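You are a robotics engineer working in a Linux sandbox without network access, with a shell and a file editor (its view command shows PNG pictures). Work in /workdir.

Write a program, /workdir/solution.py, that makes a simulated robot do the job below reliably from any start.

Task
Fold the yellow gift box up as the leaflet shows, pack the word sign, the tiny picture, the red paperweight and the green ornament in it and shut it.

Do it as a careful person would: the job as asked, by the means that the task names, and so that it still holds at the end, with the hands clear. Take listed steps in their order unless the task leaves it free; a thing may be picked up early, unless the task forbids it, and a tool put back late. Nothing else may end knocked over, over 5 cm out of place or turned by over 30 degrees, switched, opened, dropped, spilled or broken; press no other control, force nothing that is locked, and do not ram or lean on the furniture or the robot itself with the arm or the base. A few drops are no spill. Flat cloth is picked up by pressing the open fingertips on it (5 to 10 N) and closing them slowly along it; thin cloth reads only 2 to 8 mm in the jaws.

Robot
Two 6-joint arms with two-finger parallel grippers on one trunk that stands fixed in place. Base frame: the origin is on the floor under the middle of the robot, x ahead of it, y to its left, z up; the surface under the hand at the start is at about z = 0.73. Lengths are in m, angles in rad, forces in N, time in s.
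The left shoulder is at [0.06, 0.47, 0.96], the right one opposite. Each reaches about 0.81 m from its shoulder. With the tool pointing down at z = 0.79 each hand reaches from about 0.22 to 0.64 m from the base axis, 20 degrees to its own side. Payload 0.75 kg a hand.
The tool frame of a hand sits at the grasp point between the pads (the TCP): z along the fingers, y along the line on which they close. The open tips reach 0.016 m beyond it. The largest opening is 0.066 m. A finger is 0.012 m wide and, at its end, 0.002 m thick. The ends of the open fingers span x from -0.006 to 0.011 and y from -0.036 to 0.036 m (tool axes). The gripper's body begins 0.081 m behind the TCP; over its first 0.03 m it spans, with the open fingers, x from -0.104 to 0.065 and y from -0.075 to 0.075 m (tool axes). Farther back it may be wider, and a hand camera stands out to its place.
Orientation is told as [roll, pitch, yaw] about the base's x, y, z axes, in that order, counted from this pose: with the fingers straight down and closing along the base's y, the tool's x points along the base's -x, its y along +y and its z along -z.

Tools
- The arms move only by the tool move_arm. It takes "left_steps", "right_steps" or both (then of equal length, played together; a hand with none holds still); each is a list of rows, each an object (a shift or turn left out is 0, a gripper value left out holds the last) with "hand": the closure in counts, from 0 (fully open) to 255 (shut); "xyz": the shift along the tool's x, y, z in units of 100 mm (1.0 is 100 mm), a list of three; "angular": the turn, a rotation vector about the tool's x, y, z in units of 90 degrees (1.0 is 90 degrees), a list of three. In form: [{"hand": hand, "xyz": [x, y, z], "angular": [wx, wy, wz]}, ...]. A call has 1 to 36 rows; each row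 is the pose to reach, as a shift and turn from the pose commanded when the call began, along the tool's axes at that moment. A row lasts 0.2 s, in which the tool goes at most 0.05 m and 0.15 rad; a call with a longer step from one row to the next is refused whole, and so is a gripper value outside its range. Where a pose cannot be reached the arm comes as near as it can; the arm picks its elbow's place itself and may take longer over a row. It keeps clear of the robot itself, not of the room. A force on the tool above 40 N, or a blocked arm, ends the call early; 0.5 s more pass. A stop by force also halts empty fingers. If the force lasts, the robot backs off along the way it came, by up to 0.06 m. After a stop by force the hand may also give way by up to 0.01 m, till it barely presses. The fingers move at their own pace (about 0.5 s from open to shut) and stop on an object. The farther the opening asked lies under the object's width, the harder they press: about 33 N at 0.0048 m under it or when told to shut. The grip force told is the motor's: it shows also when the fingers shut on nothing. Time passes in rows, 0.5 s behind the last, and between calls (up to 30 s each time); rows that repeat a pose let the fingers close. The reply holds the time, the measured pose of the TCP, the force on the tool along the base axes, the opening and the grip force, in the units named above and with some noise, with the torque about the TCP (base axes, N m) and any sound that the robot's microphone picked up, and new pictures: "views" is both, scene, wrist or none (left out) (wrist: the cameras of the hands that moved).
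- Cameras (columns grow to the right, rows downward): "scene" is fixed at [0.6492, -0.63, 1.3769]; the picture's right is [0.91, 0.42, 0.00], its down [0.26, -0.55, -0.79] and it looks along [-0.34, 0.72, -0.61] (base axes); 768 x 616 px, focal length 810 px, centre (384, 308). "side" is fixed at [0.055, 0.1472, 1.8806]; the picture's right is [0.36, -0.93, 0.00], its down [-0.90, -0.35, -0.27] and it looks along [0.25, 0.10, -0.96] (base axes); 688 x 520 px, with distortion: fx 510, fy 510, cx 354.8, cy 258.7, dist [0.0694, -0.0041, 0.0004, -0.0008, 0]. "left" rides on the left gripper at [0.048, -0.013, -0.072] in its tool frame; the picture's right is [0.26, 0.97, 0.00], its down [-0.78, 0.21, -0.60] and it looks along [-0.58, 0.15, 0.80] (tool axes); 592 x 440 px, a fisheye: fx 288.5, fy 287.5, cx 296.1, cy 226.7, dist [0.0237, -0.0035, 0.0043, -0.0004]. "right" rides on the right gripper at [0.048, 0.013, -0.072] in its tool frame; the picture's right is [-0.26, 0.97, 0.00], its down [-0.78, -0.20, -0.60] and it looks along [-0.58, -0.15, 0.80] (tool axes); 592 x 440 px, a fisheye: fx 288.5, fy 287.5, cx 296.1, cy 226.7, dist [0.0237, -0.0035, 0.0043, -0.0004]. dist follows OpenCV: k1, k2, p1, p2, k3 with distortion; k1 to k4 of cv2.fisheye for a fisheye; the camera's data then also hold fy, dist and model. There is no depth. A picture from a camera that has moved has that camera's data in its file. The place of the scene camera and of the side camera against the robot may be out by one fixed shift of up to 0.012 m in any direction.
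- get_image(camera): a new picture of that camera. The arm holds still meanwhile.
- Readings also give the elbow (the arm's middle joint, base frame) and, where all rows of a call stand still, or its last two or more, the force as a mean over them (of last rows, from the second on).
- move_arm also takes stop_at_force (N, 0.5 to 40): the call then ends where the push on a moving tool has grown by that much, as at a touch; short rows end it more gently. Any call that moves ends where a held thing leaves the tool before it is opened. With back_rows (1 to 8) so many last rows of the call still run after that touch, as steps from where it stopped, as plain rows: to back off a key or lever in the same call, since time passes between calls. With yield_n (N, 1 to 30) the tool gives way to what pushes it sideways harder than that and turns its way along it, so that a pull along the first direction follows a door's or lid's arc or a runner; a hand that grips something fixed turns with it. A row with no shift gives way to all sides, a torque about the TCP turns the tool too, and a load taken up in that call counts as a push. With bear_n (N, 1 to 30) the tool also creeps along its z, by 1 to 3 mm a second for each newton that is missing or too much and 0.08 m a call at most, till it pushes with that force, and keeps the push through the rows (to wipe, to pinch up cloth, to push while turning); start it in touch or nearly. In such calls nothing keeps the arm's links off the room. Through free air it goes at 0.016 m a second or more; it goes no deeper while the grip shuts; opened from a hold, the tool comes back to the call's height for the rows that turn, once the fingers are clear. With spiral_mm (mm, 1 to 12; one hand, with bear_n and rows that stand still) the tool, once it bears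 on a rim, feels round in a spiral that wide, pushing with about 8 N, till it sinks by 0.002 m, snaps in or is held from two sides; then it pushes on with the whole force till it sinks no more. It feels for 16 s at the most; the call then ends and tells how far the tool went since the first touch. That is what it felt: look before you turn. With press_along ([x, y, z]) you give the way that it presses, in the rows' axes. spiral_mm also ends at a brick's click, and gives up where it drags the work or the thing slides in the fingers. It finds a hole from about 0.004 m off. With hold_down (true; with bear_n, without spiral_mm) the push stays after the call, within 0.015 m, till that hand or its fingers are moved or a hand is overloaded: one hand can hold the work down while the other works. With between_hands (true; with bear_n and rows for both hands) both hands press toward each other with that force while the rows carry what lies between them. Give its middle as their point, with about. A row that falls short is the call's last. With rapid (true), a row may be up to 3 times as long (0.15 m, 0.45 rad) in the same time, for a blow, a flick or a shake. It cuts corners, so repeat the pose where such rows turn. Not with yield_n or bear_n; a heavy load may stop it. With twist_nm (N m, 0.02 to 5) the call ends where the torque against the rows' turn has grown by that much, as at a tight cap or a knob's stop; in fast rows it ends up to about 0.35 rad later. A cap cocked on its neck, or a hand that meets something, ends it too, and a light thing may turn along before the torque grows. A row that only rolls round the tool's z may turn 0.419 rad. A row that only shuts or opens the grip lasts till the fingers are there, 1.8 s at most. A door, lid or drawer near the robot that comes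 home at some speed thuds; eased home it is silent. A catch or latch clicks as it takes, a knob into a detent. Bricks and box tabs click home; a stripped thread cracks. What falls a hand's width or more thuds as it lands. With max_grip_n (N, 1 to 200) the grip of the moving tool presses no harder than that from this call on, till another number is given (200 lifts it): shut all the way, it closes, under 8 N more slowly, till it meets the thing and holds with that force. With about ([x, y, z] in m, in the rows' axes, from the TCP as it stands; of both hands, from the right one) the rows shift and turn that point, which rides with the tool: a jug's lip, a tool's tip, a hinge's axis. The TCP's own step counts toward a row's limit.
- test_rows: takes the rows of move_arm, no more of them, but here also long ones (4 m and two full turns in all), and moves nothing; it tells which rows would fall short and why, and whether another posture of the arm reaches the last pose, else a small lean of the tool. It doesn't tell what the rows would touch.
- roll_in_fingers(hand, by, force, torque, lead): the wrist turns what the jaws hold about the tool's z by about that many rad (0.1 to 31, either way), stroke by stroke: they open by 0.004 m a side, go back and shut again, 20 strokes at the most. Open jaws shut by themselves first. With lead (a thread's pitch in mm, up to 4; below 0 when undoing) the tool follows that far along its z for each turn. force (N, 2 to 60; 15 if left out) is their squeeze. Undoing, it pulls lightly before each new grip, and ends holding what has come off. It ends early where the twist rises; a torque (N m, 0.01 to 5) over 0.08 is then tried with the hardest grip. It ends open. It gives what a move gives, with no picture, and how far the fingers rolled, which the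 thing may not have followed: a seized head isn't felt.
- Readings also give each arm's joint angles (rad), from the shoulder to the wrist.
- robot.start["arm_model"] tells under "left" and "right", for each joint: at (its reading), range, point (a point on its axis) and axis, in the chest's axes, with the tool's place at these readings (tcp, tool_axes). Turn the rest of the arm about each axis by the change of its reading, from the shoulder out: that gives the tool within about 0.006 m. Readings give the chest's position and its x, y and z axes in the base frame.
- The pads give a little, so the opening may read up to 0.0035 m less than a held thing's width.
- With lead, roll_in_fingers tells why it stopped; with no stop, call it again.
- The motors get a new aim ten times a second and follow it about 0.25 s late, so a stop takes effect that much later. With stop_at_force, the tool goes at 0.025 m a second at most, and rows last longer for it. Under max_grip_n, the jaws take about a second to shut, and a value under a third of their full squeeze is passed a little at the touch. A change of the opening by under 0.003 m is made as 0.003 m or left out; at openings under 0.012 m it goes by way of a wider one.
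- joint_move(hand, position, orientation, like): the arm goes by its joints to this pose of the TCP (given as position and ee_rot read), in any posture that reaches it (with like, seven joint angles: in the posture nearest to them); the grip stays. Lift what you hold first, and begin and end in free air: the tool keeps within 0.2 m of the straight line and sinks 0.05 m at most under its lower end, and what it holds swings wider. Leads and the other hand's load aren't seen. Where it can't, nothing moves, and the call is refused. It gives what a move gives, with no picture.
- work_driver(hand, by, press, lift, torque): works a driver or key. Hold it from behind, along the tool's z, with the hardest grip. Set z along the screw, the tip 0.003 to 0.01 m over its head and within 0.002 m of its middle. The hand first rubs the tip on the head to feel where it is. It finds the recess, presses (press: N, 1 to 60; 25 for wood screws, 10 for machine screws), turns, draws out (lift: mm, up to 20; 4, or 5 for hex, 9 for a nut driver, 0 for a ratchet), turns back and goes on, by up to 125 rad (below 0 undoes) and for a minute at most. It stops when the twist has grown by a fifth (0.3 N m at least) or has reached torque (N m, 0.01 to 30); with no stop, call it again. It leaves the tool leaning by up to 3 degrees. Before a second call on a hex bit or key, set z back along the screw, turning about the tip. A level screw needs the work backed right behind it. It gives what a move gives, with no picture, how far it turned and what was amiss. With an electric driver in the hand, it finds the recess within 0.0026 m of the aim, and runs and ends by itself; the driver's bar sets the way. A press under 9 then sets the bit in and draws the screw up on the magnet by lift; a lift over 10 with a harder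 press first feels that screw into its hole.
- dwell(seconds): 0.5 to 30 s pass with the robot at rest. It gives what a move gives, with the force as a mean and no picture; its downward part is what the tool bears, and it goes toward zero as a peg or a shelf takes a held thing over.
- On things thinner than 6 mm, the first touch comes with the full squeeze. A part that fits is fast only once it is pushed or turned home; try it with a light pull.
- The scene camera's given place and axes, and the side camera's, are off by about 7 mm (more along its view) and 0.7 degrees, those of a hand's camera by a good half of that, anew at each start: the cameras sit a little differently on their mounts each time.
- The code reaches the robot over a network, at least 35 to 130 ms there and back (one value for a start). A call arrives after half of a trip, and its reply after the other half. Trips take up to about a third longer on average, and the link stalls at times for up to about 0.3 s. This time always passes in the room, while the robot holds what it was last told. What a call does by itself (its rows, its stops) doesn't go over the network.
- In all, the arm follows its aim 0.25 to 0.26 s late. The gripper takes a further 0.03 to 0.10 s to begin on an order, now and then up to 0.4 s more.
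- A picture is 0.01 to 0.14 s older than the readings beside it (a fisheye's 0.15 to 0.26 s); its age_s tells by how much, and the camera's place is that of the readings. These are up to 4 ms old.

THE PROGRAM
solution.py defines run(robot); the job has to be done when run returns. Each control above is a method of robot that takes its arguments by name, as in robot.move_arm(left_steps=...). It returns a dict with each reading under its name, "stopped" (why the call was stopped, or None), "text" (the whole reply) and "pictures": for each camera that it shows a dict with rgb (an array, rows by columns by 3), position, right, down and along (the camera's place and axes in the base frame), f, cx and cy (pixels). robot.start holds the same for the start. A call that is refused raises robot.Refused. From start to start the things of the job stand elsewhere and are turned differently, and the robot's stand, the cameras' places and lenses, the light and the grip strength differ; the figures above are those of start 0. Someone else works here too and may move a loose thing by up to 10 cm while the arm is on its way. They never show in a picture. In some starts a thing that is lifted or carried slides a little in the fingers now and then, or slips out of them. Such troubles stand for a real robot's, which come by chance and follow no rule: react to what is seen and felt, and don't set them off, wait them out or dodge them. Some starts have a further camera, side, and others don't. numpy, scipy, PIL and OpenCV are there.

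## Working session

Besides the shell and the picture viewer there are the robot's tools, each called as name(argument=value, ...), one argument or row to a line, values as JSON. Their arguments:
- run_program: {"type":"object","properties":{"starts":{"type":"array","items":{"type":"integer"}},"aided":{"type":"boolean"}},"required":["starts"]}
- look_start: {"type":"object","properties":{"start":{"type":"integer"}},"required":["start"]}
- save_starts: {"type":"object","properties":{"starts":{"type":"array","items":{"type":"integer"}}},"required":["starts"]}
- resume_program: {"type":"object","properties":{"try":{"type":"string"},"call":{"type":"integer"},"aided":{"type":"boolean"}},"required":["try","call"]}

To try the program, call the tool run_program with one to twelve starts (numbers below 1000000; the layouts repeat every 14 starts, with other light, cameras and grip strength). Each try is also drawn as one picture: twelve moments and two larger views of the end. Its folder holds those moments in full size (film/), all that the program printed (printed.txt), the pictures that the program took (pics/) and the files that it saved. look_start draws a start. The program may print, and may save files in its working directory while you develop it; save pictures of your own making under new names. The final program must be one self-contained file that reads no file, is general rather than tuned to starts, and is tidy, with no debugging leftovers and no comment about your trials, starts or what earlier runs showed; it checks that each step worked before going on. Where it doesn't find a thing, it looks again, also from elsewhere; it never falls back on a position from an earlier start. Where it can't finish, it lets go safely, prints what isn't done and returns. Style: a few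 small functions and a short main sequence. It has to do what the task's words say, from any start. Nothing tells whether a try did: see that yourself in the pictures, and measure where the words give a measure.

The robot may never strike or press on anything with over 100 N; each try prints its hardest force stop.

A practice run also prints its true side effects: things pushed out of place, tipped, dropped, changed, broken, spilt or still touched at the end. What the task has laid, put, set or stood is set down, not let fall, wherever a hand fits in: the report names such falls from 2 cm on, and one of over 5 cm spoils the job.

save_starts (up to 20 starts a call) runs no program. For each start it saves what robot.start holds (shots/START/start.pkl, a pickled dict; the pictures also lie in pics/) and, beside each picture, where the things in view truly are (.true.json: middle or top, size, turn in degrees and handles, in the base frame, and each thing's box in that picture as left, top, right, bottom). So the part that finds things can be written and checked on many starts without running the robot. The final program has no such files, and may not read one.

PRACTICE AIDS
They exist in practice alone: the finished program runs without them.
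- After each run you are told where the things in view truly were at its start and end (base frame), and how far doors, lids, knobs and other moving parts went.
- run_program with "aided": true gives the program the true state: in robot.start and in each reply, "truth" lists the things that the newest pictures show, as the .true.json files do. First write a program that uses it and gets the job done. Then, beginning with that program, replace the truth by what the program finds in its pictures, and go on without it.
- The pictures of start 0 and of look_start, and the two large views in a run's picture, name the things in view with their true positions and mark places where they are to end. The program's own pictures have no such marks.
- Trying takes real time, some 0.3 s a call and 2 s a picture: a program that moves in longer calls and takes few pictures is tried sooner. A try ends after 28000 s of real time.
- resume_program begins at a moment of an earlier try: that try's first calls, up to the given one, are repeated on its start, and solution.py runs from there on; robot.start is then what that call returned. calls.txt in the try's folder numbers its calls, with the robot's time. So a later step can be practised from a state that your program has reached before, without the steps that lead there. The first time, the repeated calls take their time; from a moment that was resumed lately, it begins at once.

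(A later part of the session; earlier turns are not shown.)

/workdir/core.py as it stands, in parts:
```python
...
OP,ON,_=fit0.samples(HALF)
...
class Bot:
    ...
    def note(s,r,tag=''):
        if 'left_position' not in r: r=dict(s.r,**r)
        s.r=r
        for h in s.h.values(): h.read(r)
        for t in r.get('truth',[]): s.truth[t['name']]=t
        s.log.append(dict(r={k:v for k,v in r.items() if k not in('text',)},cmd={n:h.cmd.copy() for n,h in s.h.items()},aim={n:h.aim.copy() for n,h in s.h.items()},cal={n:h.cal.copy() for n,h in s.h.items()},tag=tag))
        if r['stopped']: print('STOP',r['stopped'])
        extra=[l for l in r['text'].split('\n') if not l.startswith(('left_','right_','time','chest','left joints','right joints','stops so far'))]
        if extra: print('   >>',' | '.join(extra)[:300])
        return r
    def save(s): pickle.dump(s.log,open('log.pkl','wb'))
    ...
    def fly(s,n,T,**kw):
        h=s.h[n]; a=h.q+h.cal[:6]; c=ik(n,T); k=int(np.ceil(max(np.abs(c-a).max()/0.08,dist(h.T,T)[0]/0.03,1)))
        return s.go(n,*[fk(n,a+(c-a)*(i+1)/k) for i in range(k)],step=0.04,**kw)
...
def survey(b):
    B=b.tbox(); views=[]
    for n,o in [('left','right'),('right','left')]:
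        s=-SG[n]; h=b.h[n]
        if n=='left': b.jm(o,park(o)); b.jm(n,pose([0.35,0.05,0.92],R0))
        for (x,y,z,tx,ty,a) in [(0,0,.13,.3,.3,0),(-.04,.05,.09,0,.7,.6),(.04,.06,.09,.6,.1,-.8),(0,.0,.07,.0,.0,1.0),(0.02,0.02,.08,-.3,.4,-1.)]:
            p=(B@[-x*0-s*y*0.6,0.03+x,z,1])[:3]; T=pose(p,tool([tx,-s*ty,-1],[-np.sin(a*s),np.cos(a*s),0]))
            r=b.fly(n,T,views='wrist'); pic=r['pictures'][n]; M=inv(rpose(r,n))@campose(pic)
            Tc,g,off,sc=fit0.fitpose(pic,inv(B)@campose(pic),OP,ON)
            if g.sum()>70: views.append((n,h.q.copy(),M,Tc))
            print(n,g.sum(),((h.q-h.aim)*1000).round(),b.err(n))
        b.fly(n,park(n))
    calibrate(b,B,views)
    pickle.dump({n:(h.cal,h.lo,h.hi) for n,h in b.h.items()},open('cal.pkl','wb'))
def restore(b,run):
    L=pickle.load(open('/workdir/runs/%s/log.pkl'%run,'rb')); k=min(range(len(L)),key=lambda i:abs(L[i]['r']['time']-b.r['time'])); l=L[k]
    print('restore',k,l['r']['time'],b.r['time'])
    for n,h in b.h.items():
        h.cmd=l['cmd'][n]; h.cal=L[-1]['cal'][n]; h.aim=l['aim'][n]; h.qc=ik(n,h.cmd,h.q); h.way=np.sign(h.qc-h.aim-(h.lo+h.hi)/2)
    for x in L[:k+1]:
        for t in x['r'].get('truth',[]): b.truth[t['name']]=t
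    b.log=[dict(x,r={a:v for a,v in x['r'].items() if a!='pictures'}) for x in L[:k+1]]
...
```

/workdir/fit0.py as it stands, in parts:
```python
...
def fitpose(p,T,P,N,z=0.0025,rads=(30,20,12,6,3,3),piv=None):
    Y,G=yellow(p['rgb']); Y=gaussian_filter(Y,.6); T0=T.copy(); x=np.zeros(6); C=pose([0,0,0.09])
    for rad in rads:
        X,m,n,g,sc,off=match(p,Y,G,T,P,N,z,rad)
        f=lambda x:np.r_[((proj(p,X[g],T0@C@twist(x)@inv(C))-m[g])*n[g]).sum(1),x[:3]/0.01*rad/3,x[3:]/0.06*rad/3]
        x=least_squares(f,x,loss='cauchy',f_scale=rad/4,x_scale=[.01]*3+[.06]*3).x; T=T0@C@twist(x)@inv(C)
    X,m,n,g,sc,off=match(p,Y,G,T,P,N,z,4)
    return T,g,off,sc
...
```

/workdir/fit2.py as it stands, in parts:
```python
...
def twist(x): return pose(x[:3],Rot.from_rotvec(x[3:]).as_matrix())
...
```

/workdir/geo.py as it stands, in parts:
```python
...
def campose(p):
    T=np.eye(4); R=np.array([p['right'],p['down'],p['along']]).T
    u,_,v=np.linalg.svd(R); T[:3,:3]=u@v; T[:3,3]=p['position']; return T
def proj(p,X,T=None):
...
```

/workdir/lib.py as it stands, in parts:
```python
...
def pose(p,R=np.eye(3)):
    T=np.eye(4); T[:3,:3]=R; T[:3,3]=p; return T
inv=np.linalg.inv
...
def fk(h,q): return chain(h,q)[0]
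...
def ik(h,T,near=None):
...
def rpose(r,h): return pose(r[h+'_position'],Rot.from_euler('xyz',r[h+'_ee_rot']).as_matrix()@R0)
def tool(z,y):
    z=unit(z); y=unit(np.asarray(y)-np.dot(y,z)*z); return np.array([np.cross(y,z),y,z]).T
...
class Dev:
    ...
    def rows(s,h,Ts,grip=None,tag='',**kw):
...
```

View /workdir/pics/m.png

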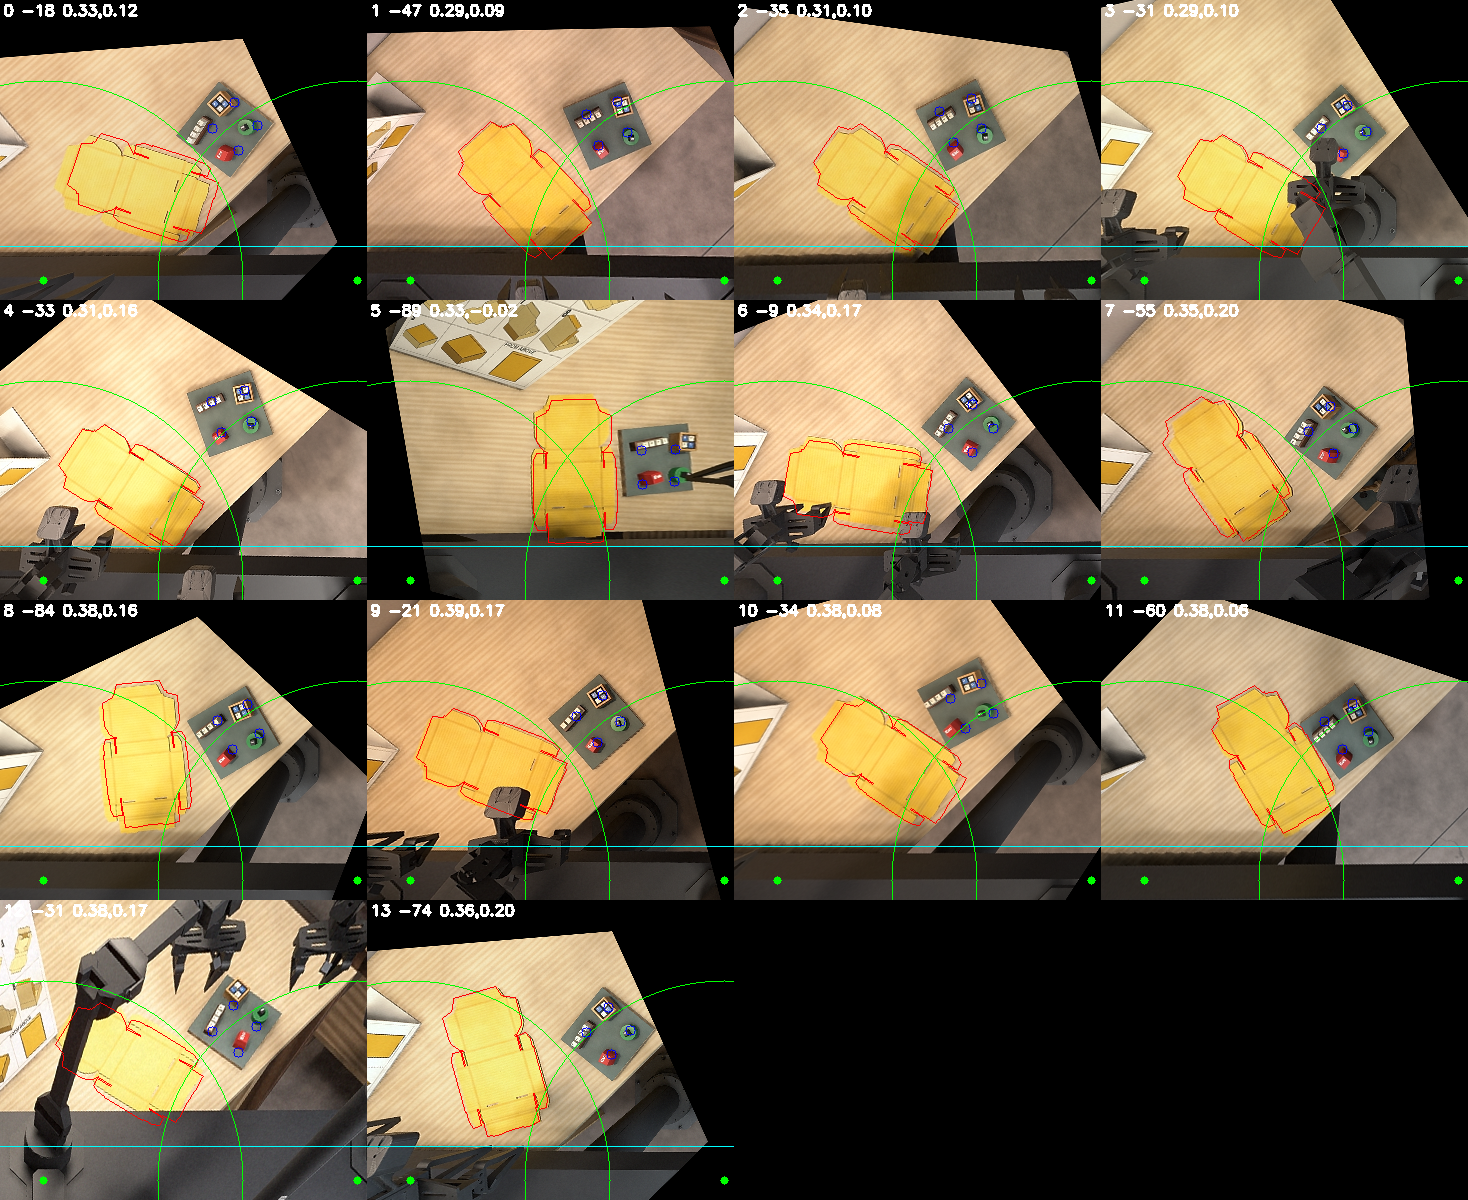

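```bash
cd /workdir
cat > solution.py <<'E'
import sys; sys.path.insert(0,'/workdir')
from core import *
def run(robot):
    b=Bot(robot); restore(b,'005_start5')
    try: main(b,robot)
    finally: b.save()
def main(b,robot):
    b.fly('right',pose([0.36,-0.12,0.86],tool([0,.55,-.83],[-1,0,0])),grip=0)
    for y,g in (([0,1,0],0),([1,0,0],0),([1,0,0],255),([0,1,0],255)):
        b.fly('left',pose([0.36,0.12,0.82],tool([0,0,-1],y)),grip=g,hold=4); b.note(robot.get_image(camera='right'),'pic')
E
```

```text
(no output)
```

resume_program(
  try="runs/005_start5",
  call=14,
  aided=true,
)

```text
start 5: the program ran to its end; ended at 89 s after 9 calls; force stops 0; side effects: none; picture: runs/014_start5/film.png
truly, at the start (base frame, m): yellow gift box middle [0.329, -0.023, 0.731], turned -89.0 degrees; word sign middle [0.449, -0.223, 0.75], turned -79.0 degrees; yellow gift box inside top [0.331, -0.023, 0.733], turned -89.0 degrees; tiny picture middle [0.452, -0.325, 0.748], turned -93.0 degrees; red paperweight middle [0.349, -0.226, 0.751], turned -71.0 degrees; green ornament middle [0.357, -0.321, 0.75], turned -105.0 degrees; yellow gift box back wall middle [0.419, -0.021, 0.731], turned to -0.0 degrees (shut 90.0, open 0.0); yellow gift box left side middle [0.326, 0.082, 0.731], turned to 0.0 degrees (shut 90.0, open 0.0); yellow gift box left back ear middle [0.416, 0.084, 0.731], turned to 0.0 degrees (shut 90.0, open 0.0); yellow gift box front wall middle [0.239, -0.026, 0.731], turned to -0.0 degrees (shut 90.0, open 0.0); yellow gift box left front ear middle [0.235, 0.079, 0.731], turned to 0.0 degrees (shut 90.0, open 0.0); yellow gift box right side middle [0.332, -0.128, 0.731], turned to 0.0 degrees (shut 90.0, open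 0.0); yellow gift box wall top middle [0.216, -0.026, 0.731], turned to -0.0 degrees (shut 90.0, open 0.0); yellow gift box right back ear middle [0.421, -0.126, 0.731], turned to 0.0 degrees (shut 90.0, open 0.0); yellow gift box lid middle [0.504, -0.019, 0.731], turned to -0.0 degrees (shut 90.0, open 0.0); yellow gift box inner wall middle [0.193, -0.027, 0.731], turned to -0.0 degrees (shut 90.0, open 0.0)
truly, at the end (base frame, m): yellow gift box middle [0.329, -0.023, 0.731], turned -89.0 degrees; word sign middle [0.449, -0.223, 0.75], turned -79.0 degrees; yellow gift box inside top [0.331, -0.023, 0.733], turned -89.0 degrees; tiny picture middle [0.452, -0.325, 0.748], turned -93.0 degrees; red paperweight middle [0.349, -0.226, 0.751], turned -71.0 degrees; green ornament middle [0.357, -0.321, 0.75], turned -105.0 degrees; yellow gift box left side middle [0.326, 0.082, 0.731], turned to 0.0 degrees (shut 90.0, open 0.0); yellow gift box left back ear middle [0.416, 0.084, 0.731], turned to 0.0 degrees (shut 90.0, open 0.0); yellow gift box right side middle [0.332, -0.128, 0.731], turned to 0.0 degrees (shut 90.0, open 0.0); yellow gift box right back ear middle [0.421, -0.126, 0.731], turned to 0.0 degrees (shut 90.0, open 0.0); yellow gift box left front ear middle [0.235, 0.079, 0.731], turned to 0.0 degrees (shut 90.0, open 0.0); yellow gift box back wall middle [0.419, -0.021, 0.731], turned to -0.0 degrees (shut 90.0, open 0.0); yellow gift box left lid wing middle [0.504, 0.077, 0.731], turned to 0.0 degrees (shut 90.0, open 0.0); yellow gift box right front ear middle [0.24, -0.13, 0.731], turned to 0.0 degrees (shut 90.0, open 0.0); yellow gift box right lid wing middle [0.509, -0.114, 0.731], turned to 0.0 degrees (shut 90.0, open 0.0);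 gift board middle [0.402, -0.267, 0.734], turned -85.0 degrees
truly, parts that move: yellow gift box back wall turns from 90 (shut) to 0 (open) degrees: -0 at the start, -0 to -0 on the way, -0 at the end; yellow gift box left side turns from 90 (shut) to 0 (open) degrees: 0 at the start, 0 to 0 on the way, 0 at the end; yellow gift box left back ear turns from 90 (shut) to 0 (open) degrees: 0 at the start, 0 to 0 on the way, 0 at the end; yellow gift box front wall turns from 90 (shut) to 0 (open) degrees: -0 at the start, -0 to -0 on the way, -0 at the end; yellow gift box left front ear turns from 90 (shut) to 0 (open) degrees: 0 at the start, 0 to 0 on the way, 0 at the end; yellow gift box right side turns from 90 (shut) to 0 (open) degrees: 0 at the start, 0 to 0 on the way, 0 at the end; yellow gift box wall top turns from 90 (shut) to 0 (open) degrees: -0 at the start, -0 to -0 on the way, -0 at the end; yellow gift box right back ear turns from 90 (shut) to 0 (open) degrees: 0 at the start, 0 to 0 on the way, 0 at the end
restore 14 65.2 65.2
   >> taken
   >> taken
   >> taken
   >> taken
```

```bash
cd /workdir; cat > an4.py <<'E'
from core import *
L=[l for l in pickle.load(open('runs/014_start5/log.pkl','rb')) if l['tag']=='pic']; ims=[]
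for k,l in enumerate(L):
    r=l['r']; p=r['pictures']['right']; c=l['cal']
    Tl=fk('left',ik('left',rpose(r,'left'))+c['left'][:6]); M=inv(rpose(r,'right'))@campose(p)
    Tc=fk('right',ik('right',rpose(r,'right'))+c['right'][:6])@twist(c['right'][6:])@M
    u,z=np.meshgrid(np.arange(-120,120,.5),np.arange(-210,30,.5)); ax=0 if k in(0,3) else 1
    P=np.zeros(u.shape+(3,)); P[...,ax]=u/1e3; P[...,2]=z/1e3
    uv=proj(p,P@Tl[:3,:3].T+Tl[:3,3],Tc).astype(np.float32); im=cv2.remap(p['rgb'],uv[...,0],uv[...,1],cv2.INTER_CUBIC)
    im=(255*(im/255.)**.55).astype(np.uint8)[:,:,::-1].copy()
    for v in range(-120,120,20):
        cv2.line(im,((v+120)*2,0),((v+120)*2,480),(0,200,0) if v else (0,0,255),1); cv2.putText(im,str(v),((v+120)*2,10),0,.35,(255,0,0),1)
    for v in range(-200,30,20):
        cv2.line(im,(0,(v+210)*2),(480,(v+210)*2),(0,200,0) if v else (0,0,255),1); cv2.putText(im,str(v),(0,(v+210)*2),0,.35,(255,0,0),1)
    ims.append(im)
cv2.imwrite('pics/m.png',np.vstack([np.hstack(ims[:2]),np.hstack(ims[2:])]))
E
python3 an4.py
```

```text
(no output)
```

View /workdir/pics/m.png

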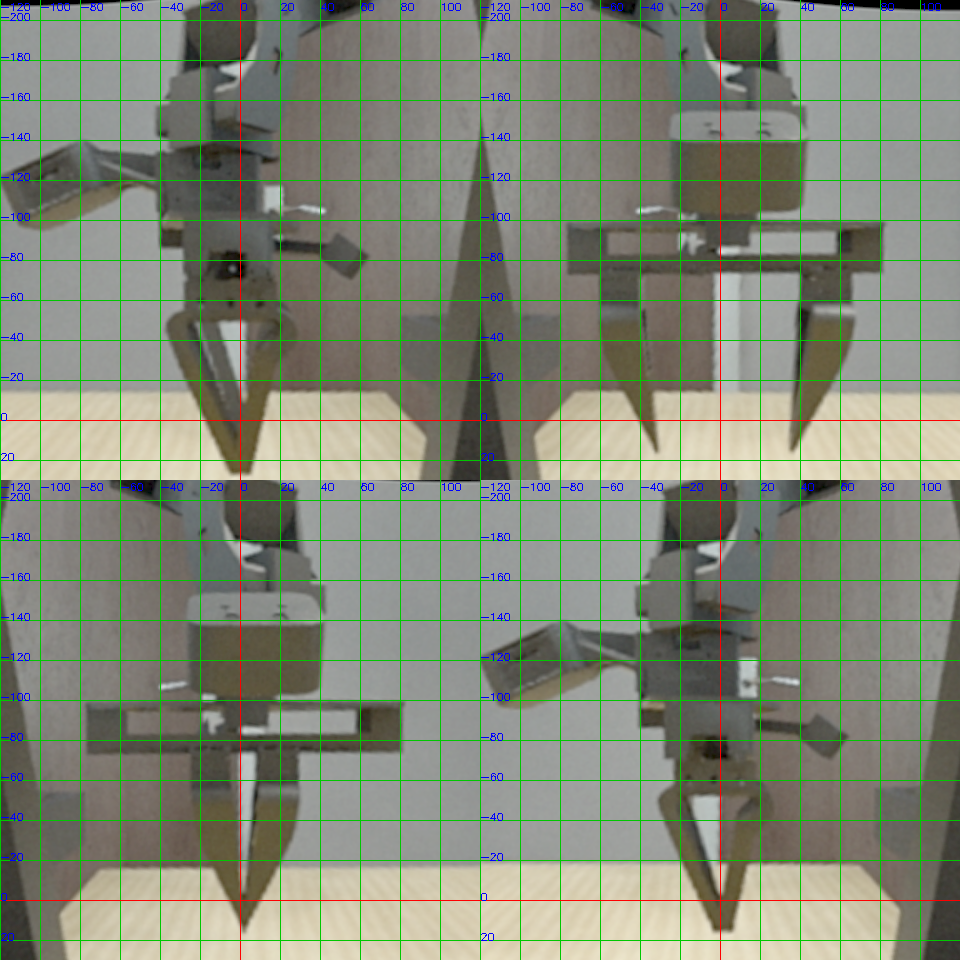

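```bash
cd /workdir
cat > rig.py <<'E'
import numpy as np, cv2
from scipy.spatial.transform import Rotation
from scipy.optimize import least_squares
from scipy.ndimage import map_coordinates, gaussian_filter
from numpy.linalg import inv, norm
np.set_printoptions(precision=3,suppress=True,linewidth=200)
TABLE = 0.73
DOWN = np.diag([-1.0, 1, -1])
SIDE = {'left': -1, 'right': 1}
TIP = np.array([0, 0, 16.0])
STIFFNESS = np.array([75, 165, 200, 60, 150, 30.0])
SAG = np.array([0, -0.0215, -0.0065, 0, 0.001, 0])
DEADBAND = np.array([0.001, 0.0145, 0.0095, 0.004, 0.004, 0.003])
LIMIT = np.array([[-3.1, 3.1], [-1.8, 1.25], [-0.15, 3.1], [-3.1, 3.1], [-1.85, 2.2], [-3.1, 3.1]])
class Trouble(Exception):
    pass
def sin(a): return np.sin(np.radians(a))
def cos(a): return np.cos(np.radians(a))
def turn(axis, angle): return Rotation.from_rotvec(np.asarray(axis, float) * angle).as_matrix()
def rx(a): c,s=np.cos(a),np.sin(a); return np.array([[1,0,0],[0,c,-s],[0,s,c]])
def ry(a): c,s=np.cos(a),np.sin(a); return np.array([[c,0,s],[0,1,0],[-s,0,c]])
def rz(a): c,s=np.cos(a),np.sin(a); return np.array([[c,-s,0],[s,c,0],[0,0,1]])
def pose(p, R=np.eye(3)):
    T = np.eye(4); T[:3, :3] = R; T[:3, 3] = p; return T
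def twist(x): return pose(x[:3], turn(x[3:], 1))
def unit(v): return np.asarray(v, float) / norm(v)
def wrap(a): return (a + np.pi) % (2 * np.pi) - np.pi
def rotvec(R): return Rotation.from_matrix(R).as_rotvec()
def apply(T, P): return np.asarray(P) @ T[:3, :3].T + T[:3, 3]
def aim(z, back):
    """Tool axes with the fingers along z and the big camera block towards back."""
    z = unit(z); x = -unit(np.asarray(back) - np.dot(back, z) * z)
    return np.array([x, np.cross(z, x), z]).T
def blend(A, B, t):
    return pose(A[:3, 3] * (1 - t) + B[:3, 3] * t, A[:3, :3] @ turn(rotvec(A[:3, :3].T @ B[:3, :3]), t))
def gap(A, B): return norm(A[:3, 3] - B[:3, 3]), norm(rotvec(A[:3, :3].T @ B[:3, :3]))
def shoulder(name): return np.array([0.06, -0.47 * SIDE[name], 0.96])
def chain(name, q):
    s=SIDE[name]; p=shoulder(name); R=rz(s*q[0]); P=[p,p]; A=[s*R[:,2],R[:,1]]
    R=R@ry(q[1]); p=p+R@[0.06,0,0.3]; P.append(p); A.append(R[:,1])
    R=R@ry(q[2]); p=p+R@[0,0,0.3]; P.append(p); A.append(s*R[:,2])
    R=R@rz(s*q[3]); P.append(p); A.append(R[:,1])
    R=R@ry(q[4]); P.append(p); A.append(s*R[:,2])
    return pose(p+R@[0,0,0.2],R@rz(s*q[5])),np.array(P),np.array(A)
def fk(name, q): return chain(name, q)[0]
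def ik(name, T, near=None):
    s=SIDE[name]; w=T[:3,3]-0.2*T[:3,2]-shoulder(name); a=np.arctan2(w[1],w[0]); r=np.hypot(*w[:2]); d=norm(w)
    L=np.hypot(.06,.3); o=np.arctan2(.06,.3)
    if d>L+.299: raise Trouble('out of reach of the %s arm: %s'%(name,T[:3,3]))
    q2=np.arctan2(r,w[2])-np.arccos((L*L+d*d-.09)/(2*L*d))-o
    q4=np.pi-np.arccos((L*L+.09-d*d)/(2*L*.3))+o
    M=(rz(a)@ry(q2+q4)).T@T[:3,:3]
    b=np.arccos(np.clip(M[2,2],-1,1)); u=np.arctan2(M[1,2],M[0,2]); v=np.arctan2(M[2,1],-M[2,0])
    c=[np.array([s*a,q2,q4,s*u,b,s*v]),np.array([s*a,q2,q4,s*wrap(u+np.pi),-b,s*wrap(v+np.pi)])]
    return c[0] if near is None else min(c,key=lambda q:np.abs(wrap(q-near)).sum())
def read_pose(reply, name):
    return pose(reply[name+'_position'],Rotation.from_euler('xyz',reply[name+'_ee_rot']).as_matrix()@DOWN)
class Arm:
    def __init__(self, name, reply):
        self.name = name
        self.offset = np.zeros(6); self.mount = np.zeros(6)
        self.command = read_pose(reply, name)
        self.way = np.zeros(6); self.load = np.zeros(6); self.grip = 0
        self.read(reply); self.goal = self.q
    def read(self, reply):
        rough = np.array(reply[self.name + '_joint angles'])[[0, 1, 3, 4, 5, 6]]
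        try: self.q = ik(self.name, read_pose(reply, self.name), rough)
        except Trouble: self.q = rough
        if np.abs(self.q - rough).max() > 0.01: self.q = rough
        self.force = np.array(reply[self.name + '_wrist_force']); self.opening = reply[self.name + '_opening'] * 1000
    @property
    def pose(self): return fk(self.name, self.q + self.offset)
    def orders(self, poses, forces=None, point=TIP):
        """Joint orders that bring the true tool through the poses while it exerts the forces."""
        q = mark = self.q; start = self.load; out = []
        for i, T in enumerate(poses):
            q = ik(self.name, T, q + self.offset) - self.offset
            moved = np.abs(q - mark) > 0.001
            self.way = np.where(moved, np.sign(q - mark), self.way); mark = np.where(moved, q, mark)
            _, P, A = chain(self.name, q)
            F = np.zeros(3) if forces is None else forces[i]
            self.load = np.cross(A, apply(T, np.asarray(point) / 1000) - P) @ F / STIFFNESS
            if forces is None: self.load = start * max(0, 1 - (i + 1) / min(3, len(poses)))
            elif np.abs(q - self.q).max() < 0.008 and norm(self.load) > norm(start): self.way = np.clip(self.load / DEADBAND, -1, 1)
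            out.append(q + self.load + SAG + self.way * DEADBAND)
        self.goal = q
        return out
def between(A, poses, step):
    """The poses with points added, at most step (mm) apart."""
    out = []
    for B in poses:
        d, a = gap(A, B); n = max(1, int(np.ceil(max(d * 1000 / step, a / min(0.1, step * 0.008)) - 1e-6)))
        out += [blend(A, B, (i + 1) / n) for i in range(n)]; A = B
    return out
class Rig:
    def __init__(self, robot):
        self.robot = robot; self.reply = robot.start
        self.left, self.right = self.arms = [Arm(name, robot.start) for name in SIDE]
    def take(self, reply):
        self.reply = reply
        for arm in self.arms:
            arm.read(reply)
            if reply['stopped'] and 'measured one' in reply['stopped']:
                arm.command = read_pose(reply, arm.name); arm.load = np.zeros(6)
        return reply
    def play(self, orders, **options):
        """Sends joint orders, {arm: [q, ...]}, as rows. False if the move was stopped."""
        last = {arm: arm.command for arm in orders}; rows = []
        for i in range(max(map(len, orders.values()))):
            new = {arm: fk(arm.name, Q[min(i, len(Q) - 1)]) for arm, Q in orders.items()}
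            n = int(max(max(np.divide(gap(last[arm], new[arm]), (0.048, 0.145))) for arm in orders)) + 1
            rows += [{arm: blend(last[arm], new[arm], (k + 1) / n) for arm in orders} for k in range(n)]; last = new
        for k in range(0, len(rows), 36):
            steps = {}
            for arm in orders:
                shifts = [inv(arm.command) @ row[arm] for row in rows[k:k + 36]]
                steps[arm.name + '_steps'] = [dict(hand=arm.grip, xyz=(S[:3, 3] * 10).tolist(), angular=(rotvec(S[:3, :3]) / (np.pi / 2)).tolist()) for S in shifts]
            reply = self.robot.move_arm(**steps, **options)
            for arm in orders: arm.command = rows[k:k + 36][-1][arm]
            if self.take(reply)['stopped']: return False
        return True
    def go(self, arm, *poses, step=15, grip=None, rest=1, **options):
        path = between(arm.pose, poses, step)
        if step > 6:
            A, B = ([arm.pose] + path)[-2:]; path[-1:] = [blend(A, B, t) for t in (0.6, 0.9, 1)]
        if grip is not None: arm.grip = grip
        Q = arm.orders(path)
        return self.play({arm: Q + Q[-1:] * rest}, **options)
    def fly(self, arm, T, **options):
        a, b = arm.q + arm.offset, ik(arm.name, T)
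        n = int(max(np.abs(b - a).max() / 0.09, gap(arm.pose, T)[0] / 0.035)) + 1
        return self.go(arm, *[fk(arm.name, a + (b - a) * (i + 1) / n) for i in range(n)], step=45, **options)
    def push(self, arm, force, point=TIP):
        """Builds up a force where the tool stands."""
        Q = arm.orders([arm.pose] * 3, [np.asarray(force) * t for t in (0.34, 0.67, 1)], point)
        return self.play({arm: Q + Q[-1:]})
    def wait(self, seconds): self.take(self.robot.dwell(seconds=seconds))
    def picture(self, camera): return self.robot.get_image(camera=camera)['pictures'][camera]
class Frame:
    """A frame on the table; points in it are in mm."""
    def __init__(self, x, y, yaw): self.x, self.y, self.yaw = x, y, yaw; self.T = pose([x, y, TABLE], rz(yaw))
    def point(self, p): return apply(self.T, np.asarray(p) / 1000)
    def way(self, v): return self.T[:3, :3] @ v
    def tool(self, p, R, point=TIP): return self.T @ pose((np.asarray(p) - R @ point) / 1000, R)
    def place(self, arm, point=TIP): return apply(inv(self.T) @ arm.pose, np.asarray(point) / 1000) * 1000
E
cat > dev.py <<'E'
import pickle, copy, traceback
from rig import *
from scipy.spatial import cKDTree
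import fit0
from geo import campose
from core import OP,ON
def _box(x,y,z,d=8):
    g=np.stack(np.meshgrid(*[np.linspace(a,b,max(2,int((b-a)/d)+1)) for a,b in (x,y,z)]),-1).reshape(-1,3); return g
BODY=np.vstack([_box((-22,18),(-77,77),(-100,-75)),_box((-40,22),(-32,32),(-215,-100),12),_box((-120,-40),(-23,23),(-140,-96),11),_box((18,65),(-22,22),(-95,-70),11)])
def cloud(name,q,opening):
    T,P,A=chain(name,q); F=[]
    for z in np.arange(16,-76,-6):
        t=min(1,(16-z)/64); F+=[(x*(6+21*t),s*(opening/2+y),z) for x in(-1,0,1) for s in(-1,1) for y in(4*t,2+26*t)]
    return apply(T,np.vstack([F,BODY])/1e3),np.linspace(P[2],P[3],20)
def clear(a,b):
    (A,fa),(B,fb)=a,b; t=cKDTree(A)
    return 1e3*min(t.query(B)[0].min(),t.query(fb)[0].min()-.035,cKDTree(B).query(fa)[0].min()-.035,cKDTree(fa).query(fb)[0].min()-.07)
class Dev(Rig):
    def __init__(s,robot,run=None):
        super().__init__(robot); s.log=[]; s.truth={}; s.pics=[]; s.mem={}
        if run:
            L=pickle.load(open('/workdir/runs/%s/log.pkl'%run,'rb')); t=robot.start['time']
            k=max(i for i in range(len(L)) if abs(L[i]['time']-t)<=min(abs(l['time']-t) for l in L)+1e-6); s.log=L[:k+1]; print('restored',k,L[k]['time'],t,L[k].get('tag'))
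            for a in s.arms: a.__dict__.update(L[k]['arms'][a.name])
            s.truth=L[k]['truth']; s.mem=L[k]['mem']
        else: s.note(robot.start)
    def note(s,r,tag=None):
        for t in r.get('truth',[]): s.truth[t['name'].replace('yellow gift box ','')]=t
        s.log.append(dict(time=r.get('time',s.reply['time']),arms={a.name:dict(a.__dict__) for a in s.arms},truth=dict(s.truth),mem=copy.deepcopy(s.mem),tag=tag))
        if r.get('pictures'): s.pics.append(dict(s.log[-1],pictures=r['pictures'],reply={k:v for k,v in s.reply.items() if k not in('pictures','text','truth')},now=r.get('truth')))
    def mark(s,tag): s.log.append(dict(s.log[-1],arms={a.name:dict(a.__dict__) for a in s.arms},mem=copy.deepcopy(s.mem),tag=tag)); print('== %s at %.1f s'%(tag,s.log[-1]['time']))
    def take(s,r):
        super().take(r); s.note(r)
        extra=[l for l in r['text'].split('\n') if not l.startswith(('left_','right_','time','chest','left joints','right joints','stops so far'))]
        if extra: print('   >> %.0fs'%r['time'],' | '.join(extra)[:260])
        return r
    def play(s,orders,**kw):
        N=max(map(len,orders.values())); m=1e9
        for i in list(range(0,N,3))+[N-1]:
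            m=min(m,clear(*[cloud(a.name,(orders[a][min(i,len(orders[a])-1)]-a.load-SAG if a in orders else a.q)+a.offset,a.opening) for a in s.arms]))
        if m<12: print('   !! hands within %.0f mm at %.0fs'%(m,s.reply['time']))
        for a,Q in orders.items():
            Q=np.array(Q)
            if np.abs(Q[:,4]).min()<.15 or (Q<LIMIT[:,0]).any() or (Q>LIMIT[:,1]).any(): print('   !! joints',a.name,Q.min(0),Q.max(0))
        return super().play(orders,**kw)
    def picture(s,camera):
        r=s.robot.get_image(camera=camera); s.note(r); return r['pictures'][camera]
    def see(s,cam='scene'): s.picture(cam); return s.angles()
    def angles(s): return ' '.join('%s=%.0f'%(''.join(w[0] for w in k.split()).upper() if k!='lid' else 'LID',t['now']) for k,t in sorted(s.truth.items()) if abs(t.get('now',0))>.5)
    def box(s):
        t=s.truth['yellow gift box']; return Frame(*t['centre'][:2],np.radians(t['yaw']))
    def info(s):
        t=s.truth['yellow gift box']; return '%s %s tilt %s'%(t['centre'],t['yaw'],t['tilt'])
    def save(s): pickle.dump(s.log,open('log.pkl','wb')); pickle.dump(s.pics,open('pics.pkl','wb'))
def park(arm): return pose([0.30,-0.30*SIDE[arm.name],0.98],DOWN)
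def survey(g):
    B=g.box().T; views=[]; g.fly(g.right,park(g.right))
    for arm in g.arms:
        s=-SIDE[arm.name]; n=arm.name; d=unit(np.r_[(B[:3,3]-shoulder(n))[:2],0]); e=np.array([-d[1],d[0],0])*s
        for (u,v,z,t,w,a) in [(0,0,.13,.5,0,0),(-.05,.04,.10,.7,.3,.6),(-.03,-.04,.10,.5,-.4,-.6),(-.06,0,.08,.35,0,1.0),(-.04,0,.09,.6,.2,-1.)]:
            if n=='left': t-=.3
            else: u-=.03
            g.fly(arm,pose(B[:3,3]+u*d+v*e+[0,0,z],aim(t*d+w*e-[0,0,1],rz(a)@d)),views='wrist'); r=g.reply; pic=r['pictures'][n]
            Tc,ok,off,sc=fit0.fitpose(pic,inv(B)@campose(pic),OP,ON)
            if ok.sum()>70: views.append((arm,arm.q.copy(),inv(read_pose(r,n))@campose(pic),Tc))
            print(ok.sum(),end=' ')
        g.fly(arm,park(arm))
    def res(x):
        Bx=B@twist(np.r_[x[24:26],0,0,0,x[26]]); out=[x[24:27]/[.001,.001,.005]]
        for k in (0,12): out+=[x[k:k+6]/.03,x[k+6:k+9]/.004,x[k+9:k+12]/.007]
        for arm,q,M,Tc in views:
            c=x[:12] if arm.name=='left' else x[12:24]
            E=inv(fk(arm.name,q+c[:6])@twist(c[6:]))@Bx@Tc@inv(M); out.append(np.r_[E[:3,3]/.001,rotvec(E[:3,:3])/.005])
        return np.concatenate(out)
    s=least_squares(res,np.zeros(27),loss='soft_l1',x_scale=.01)
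    g.left.offset,g.left.mount,g.right.offset,g.right.mount=s.x[:24].reshape(4,6)
    print('cal',(s.x*1000).round(),'rms',np.sqrt((s.fun[27:].reshape(-1,6)**2).mean(0)).round(1)); g.mark('surveyed')
def drive(robot,main,run=None):
    g=Dev(robot,run)
    try: main(g)
    except Exception: print(traceback.format_exc()[-700:])
    finally: g.save()
E
cat > ops.py <<'E'
from rig import *
X,Y,Z=np.eye(3)
def lean(way,tilt,back=None):
    """Fingers tilted from straight down towards way."""
    way=unit(way); return aim(way*sin(tilt)-Z*cos(tilt),way if back is None else back)
def outward(arm,box,p=(0,0,0)):
    v=box.T[:3,:3].T@(box.point(p)-shoulder(arm.name)); return unit([v[0],v[1],0])
def land(g,arm,box,p,R,point=TIP,high=60):
    p=np.asarray(p,float)
    g.fly(arm,box.tool(p+Z*high,R,point),grip=255)
    g.go(arm,box.tool(p+Z*8,R,point)); g.go(arm,box.tool(p-Z,R,point),step=3)
def hold(g,arm,box,p,R,force=17):
    land(g,arm,box,p,R); g.push(arm,-Z*force)
def rise(g,arm,mm=70,**kw):
    T=arm.pose; g.go(arm,T,rest=0,step=6); g.go(arm,pose(Z*mm/1000)@T,step=20,**kw)
def drag(g,box,new):
    spots={g.left:np.array([0,150,2.]),g.right:np.array([0,-95,2.])}; R={}
    for arm,p in spots.items():
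        R[arm]=lean(outward(arm,box,p),15 if arm is g.left else 35); hold(g,arm,box,p,R[arm],8)
    n=int(max(norm(new.point(p)-box.point(p)) for p in spots.values())/0.006)+2; orders={}
    for arm,p in spots.items():
        T=arm.pose; S=inv(box.T)@T; q=apply(S,TIP/1000); path=[]
        for i in range(n):
            B=blend(box.T,new.T,(i+1)/n); path.append(pose(apply(B,q)-T[:3,:3]@TIP/1000,T[:3,:3]))
        F=-Z*8+unit(path[-1][:3,3]-T[:3,3])*3
        Q=arm.orders(path,[F]*n); orders[arm]=Q+Q[-1:]
    g.play(orders)
    for arm in spots: rise(g,arm)
def fold_side(g,box,s,y=-25,N=15,tilt=3,da=10,top=133):
    arm=g.left; u=-s*X; R=lean(u,tilt,Y); pt=np.array([0,33*np.sign(R[:,1]@-u),16]); edge=np.array([s*125,y,0.]); hinge=np.array([s*85.5,y,0])
    T=lambda p:box.tool(p,R,pt)
    g.fly(arm,T(edge-8*u+Z*60),grip=0); g.go(arm,T(edge-8*u+Z*8)); g.go(arm,T(edge-8*u),T(edge+u),step=2)
    g.push(arm,box.way(u*N-Z*5),pt); p0=box.place(arm,pt); print('  edge',p0,arm.force)
    P=[];F=[]; arm.way=np.zeros(6)
    for a in list(np.arange(da,61,da))+list(np.linspace(68,top,10)):
        M=ry(-s*np.radians(a)); r=np.interp(a,[60,90],[0,9])
        P.append(T(hinge+M@(p0-hinge+u*r)+Y*np.interp(a,[60,top],[0,20]))); F.append(box.way(M@(u*np.interp(a,[30,70],[N,0])+Z*np.interp(a,[0,11,40],[0,4,6]))))
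    Q=arm.orders(P,F,pt); g.play({arm:Q+Q[-1:]}); print('  top',box.place(arm,pt),g.see('left'))
    g.wait(10); g.go(arm,T(hinge-u*18+Z*32+Y*20),step=6); rise(g,arm,50)
E
cat > solution.py <<'E'
import sys; sys.path.insert(0,'/workdir')
from dev import *; from ops import *
def run(robot): drive(robot,main)
def main(g):
    survey(g); drag(g,g.box(),Frame(.35,.15,np.radians(-42))); g.picture('scene'); g.picture('left'); print(g.info()); g.mark('dragged')
    for s in (-1,1):
        box=g.box(); hold(g,g.right,box,(-s*15,-40,2),lean(Y-.2*X,46)); print('hold',box.place(g.right),g.right.force); g.mark('held')
        for k in range(3):
            fold_side(g,box,s); print(g.see('left'),g.info()); box=g.box()
            if g.truth[['left side','right side'][s>0]]['now']>45: break
        g.fly(g.left,box.tool((-120,60,130),lean(X,3,Y))); rise(g,g.right,50); g.picture('left'); g.mark('side')
E
```

```text
(no output)
```

run_program(
  starts=[1],
  aided=true,
)

```text
start 1: the program ran to its end; ended at 314 s after 111 calls; force stops 3, the hardest at 46 N; side effects: none; picture: runs/015_start1/film.png
truly, at the start (base frame, m): yellow gift box middle [0.292, 0.093, 0.731], turned -47.0 degrees; word sign middle [0.559, -0.056, 0.75], turned -60.0 degrees; yellow gift box inside top [0.293, 0.094, 0.733], turned -47.0 degrees; tiny picture middle [0.596, -0.151, 0.748], turned -74.0 degrees; red paperweight middle [0.466, -0.092, 0.751], turned -52.0 degrees; green ornament middle [0.504, -0.179, 0.75], turned -86.0 degrees; yellow gift box back wall middle [0.358, 0.154, 0.731], turned to -0.0 degrees (shut 90.0, open 0.0); yellow gift box right back ear middle [0.429, 0.076, 0.731], turned to 0.0 degrees (shut 90.0, open 0.0); yellow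 gift box right side middle [0.363, 0.015, 0.731], turned to 0.0 degrees (shut 90.0, open 0.0); yellow gift box left back ear middle [0.287, 0.231, 0.731], turned to 0.0 degrees (shut 90.0, open 0.0); yellow gift box lid middle [0.421, 0.211, 0.731], turned to -0.0 degrees (shut 90.0, open 0.0); yellow gift box left side middle [0.221, 0.17, 0.731], turned to 0.0 degrees (shut 90.0, open 0.0); yellow gift box right front ear middle [0.296, -0.046, 0.731], turned to 0.0 degrees (shut 90.0, open 0.0); yellow gift box front wall middle [0.225, 0.032, 0.731], turned to -0.0 degrees (shut 90.0, open 0.0); yellow gift box right lid wing middle [0.488, 0.143, 0.731], turned to 0.0 degrees (shut 90.0, open 0.0); yellow gift box left lid wing middle [0.358, 0.283, 0.731], turned to 0.0 degrees (shut 90.0, open 0.0)
truly, at the end (base frame, m): yellow gift box middle [0.328, 0.149, 0.731], turned -43.0 degrees; word sign middle [0.559, -0.056, 0.75], turned -60.0 degrees; yellow gift box inside top [0.329, 0.151, 0.733], turned -43.0 degrees; tiny picture middle [0.596, -0.151, 0.748], turned -74.0 degrees; red paperweight middle [0.466, -0.092, 0.751], turned -52.0 degrees; green ornament middle [0.504, -0.179, 0.75], turned -86.0 degrees; yellow gift box front wall middle [0.267, 0.083, 0.732], turned to 0.2 degrees (shut 90.0, open 0.0); yellow gift box wall top middle [0.251, 0.066, 0.732], turned to -0.0 degrees (shut 90.0, open 0.0); yellow gift box inner wall middle [0.236, 0.05, 0.732], turned to -0.0 degrees (shut 90.0, open 0.0); yellow gift box right side middle [0.405, 0.078, 0.732], turned to 0.0 degrees (shut 90.0, open 0.0); yellow gift box right front ear middle [0.343, 0.011, 0.732], turned to 0.1 degrees (shut 90.0, open 0.0); yellow gift box left front ear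 middle [0.189, 0.153, 0.732], turned to 0.1 degrees (shut 90.0, open 0.0); yellow gift box left side middle [0.25, 0.221, 0.732], turned to 0.4 degrees (shut 90.0, open 0.0); yellow gift box left back ear middle [0.311, 0.286, 0.732], turned to 0.1 degrees (shut 90.0, open 0.0); yellow gift box back wall middle [0.389, 0.216, 0.732], turned to 0.1 degrees (shut 90.0, open 0.0); yellow gift box right back ear middle [0.465, 0.145, 0.732], turned to 0.1 degrees (shut 90.0, open 0.0)
truly, parts that move: yellow gift box back wall turns from 90 (shut) to 0 (open) degrees: -0 at the start, -0 to 0.1 on the way, 0.1 at the end; yellow gift box right back ear turns from 90 (shut) to 0 (open) degrees: 0 at the start, 0 to 0.1 on the way, 0.1 at the end; yellow gift box right side turns from 90 (shut) to 0 (open) degrees: 0 at the start, 0 to 0.1 on the way, 0 at the end; yellow gift box left back ear turns from 90 (shut) to 0 (open) degrees: 0 at the start, 0 to 0.1 on the way, 0.1 at the end; yellow gift box lid turns from 90 (shut) to 0 (open) degrees: -0 at the start, -0 to -0 on the way, 0 at the end; yellow gift box left side turns from 90 (shut) to 0 (open) degrees: 0 at the start, 0 to 0.4 on the way, 0.4 at the end; yellow gift box right front ear turns from 90 (shut) to 0 (open) degrees: 0 at the start, 0 to 0.1 on the way, 0.1 at the end; yellow gift box front wall turns from 90 (shut) to 0 (open) degrees: -0 at the start, -0 to 0.3 on the way, 0.2 at the end
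 1.854  1.1902 0.1439 0.2759]
   >> 89s right hand out of reach, approached as far as the arm can: row 16 (row 16: the arm would meet the robot's body; short by 0.006 m and 0.0 rad)
   !! joints right [ 1.2044  0.5732  1.8696 -0.0124  0.1465  0.0522] [ 1.2044  0.5959  1.8831 -0.0117  0.1526  0.0534]
[0.337, 0.14, 0.732] -46.0 tilt 0
== dragged at 100.5 s
hold [ 77.6935 -47.7824  38.1988] [1.4 2.2 2.1]
== held at 114.7 s
  edge [-84.2958 -26.3128  23.0315] [ 0.1  0.3 -4.7]
   >> 132s stopped in row 17 (left hand): the force on the tool passed its limit at 45 N (the readings are from after the stop); the commanded pose is now the measured one
  top [-43.2802 -20.7155   6.1164] 
 [0.337, 0.14, 0.731] -46.0 tilt 0
  edge [-85.6394 -26.4829  20.8023] [ 1.1 -0.8 -5.3]
   >> 161s stopped in row 17 (left hand): the force on the tool passed its limit at 46 N (the readings are from after the stop); the commanded pose is now the measured one
  top [-47.6592 -21.2649   6.1002] 
 [0.343, 0.134, 0.731] -44.0 tilt 0
  edge [-85.9405 -25.9934  21.6839] [ 1.  -2.4 -4.9]
   >> 190s stopped in row 17 (left hand): the force on the tool passed its limit at 44 N (the readings are from after the stop); the commanded pose is now the measured one
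  top [-47.2995 -20.4474   5.9785] 
 [0.346, 0.132, 0.731] -44.0 tilt 0
== side at 210.8 s
hold [-13.5378 -35.4185  12.1119] [-0.3  0.2 23.3]
== held at 219.3 s
   !! hands within 11 mm at 219s
   !! hands within 5 mm at 223s
   !! hands within 3 mm at 225s
   !! hands within 1 mm at 228s
  edge [124.8112 -23.9001   4.0068] [ 14.6 -15.4  13. ]
   !! hands within 2 mm at 230s
  top [55.2479 -6.7329 13.6629] 
   !! hands within 4 mm at 244s
   !! hands within 10 mm at 248s
 [0.339, 0.139, 0.731] -43.0 tilt 0
   !! hands within 7 mm at 250s
   !! hands within 3 mm at 252s
   !! hands within 2 mm at 254s
   !! hands within 1 mm at 257s
  edge [123.6758 -25.7073   3.8819] [ 8.  -5.8 13.7]
   !! hands within 1 mm at 258s
  top [55.78   -7.7267 12.928 ] 
   !! hands within 3 mm at 273s
   !! hands within 5 mm at 277s
 [0.333, 0.144, 0.731] -43.0 tilt 0
   !! hands within 3 mm at 278s
   !! hands within 1 mm at 280s
   !! hands within 2 mm at 282s
   !! hands within 1 mm at 286s
  edge [123.0553 -26.4877   3.5716] [ 13.4 -14.9  13.4]
   !! hands within 1 mm at 287s
  top [56.7466 -7.1461 14.0378] 
   !! hands within 3 mm at 302s
   !! hands within 4 mm at 305s
 [0.328, 0.15, 0.731] -43.0 tilt 0
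   !! hands within 10 mm at 307s
== side at 313.8 s
```

```bash
cd /workdir; head -c 2500 runs/015_start1/printed.txt
```

```text
130 159 75 138 139 177 76 182 104 183 cal [ -3.  -6.   1. -25.  35.  37.   1.   3.  -1.  -0.  -2.  -1.  11. -27.  31.  37. -75. -57.   7.   7.  -1.   6. -17.  -1.  -3.   0.  -7.] rms [ 8.4  7.2  5.6  5.5  4.5 17.5]
== surveyed at 70.7 s
   >> 83s right hand out of reach, approached as far as the arm can: row 13 (row 13: the arm would meet the robot's body; short by 0.005 m and 0.017 rad)
   !! joints right [ 1.2244  0.5186  1.8394 -0.3288  0.0694  0.0544] [ 1.245   0.6668  1.8729 -0.0328  0.202   0.3487]
   >> 85s right hand out of reach, approached as far as the arm can: row 5 (row 5: the arm would meet the robot's body; short by 0.012 m and 0.0 rad)
   !! joints right [ 1.2128  0.5773  1.8347 -0.2503  0.0497 -1.1638] [1.245  0.6913 1.854  1.1902 0.1439 0.2759]
   >> 89s right hand out of reach, approached as far as the arm can: row 16 (row 16: the arm would meet the robot's body; short by 0.006 m and 0.0 rad)
   !! joints right [ 1.2044  0.5732  1.8696 -0.0124  0.1465  0.0522] [ 1.2044  0.5959  1.8831 -0.0117  0.1526  0.0534]
[0.337, 0.14, 0.732] -46.0 tilt 0
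== dragged at 100.5 s
hold [ 77.6935 -47.7824  38.1988] [1.4 2.2 2.1]
== held at 114.7 s
  edge [-84.2958 -26.3128  23.0315] [ 0.1  0.3 -4.7]
   >> 132s stopped in row 17 (left hand): the force on the tool passed its limit at 45 N (the readings are from after the stop); the commanded pose is now the measured one
  top [-43.2802 -20.7155   6.1164] 
 [0.337, 0.14, 0.731] -46.0 tilt 0
  edge [-85.6394 -26.4829  20.8023] [ 1.1 -0.8 -5.3]
   >> 161s stopped in row 17 (left hand): the force on the tool passed its limit at 46 N (the readings are from after the stop); the commanded pose is now the measured one
  top [-47.6592 -21.2649   6.1002] 
 [0.343, 0.134, 0.731] -44.0 tilt 0
  edge [-85.9405 -25.9934  21.6839] [ 1.  -2.4 -4.9]
   >> 190s stopped in row 17 (left hand): the force on the tool passed its limit at 44 N (the readings are from after the stop); the commanded pose is now the measured one
  top [-47.2995 -20.4474   5.9785] 
 [0.346, 0.132, 0.731] -44.0 tilt 0
== side at 210.8 s
hold [-13.5378 -35.4185  12.1119] [-0.3  0.2 23.3]
== held at 219.3 s
   !! hands within 11 mm at 219s
   !! hands within 5 mm at 223s
   !! hands within 3 mm at 225s
   !! hands within 1 mm at 228s
  edge [124.8112 -23.9001   4.0068] [ 14.6 -15.4  13. ]
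   !! hands within 2 mm at 230s
  top [55.2479 -6.7329 13.6629] 
   !! hands within 4 mm at 244s
   !! hands within 10 mm at 248s
 [0.339, 0.139, 0.731] -43.0 tilt 0
   
```

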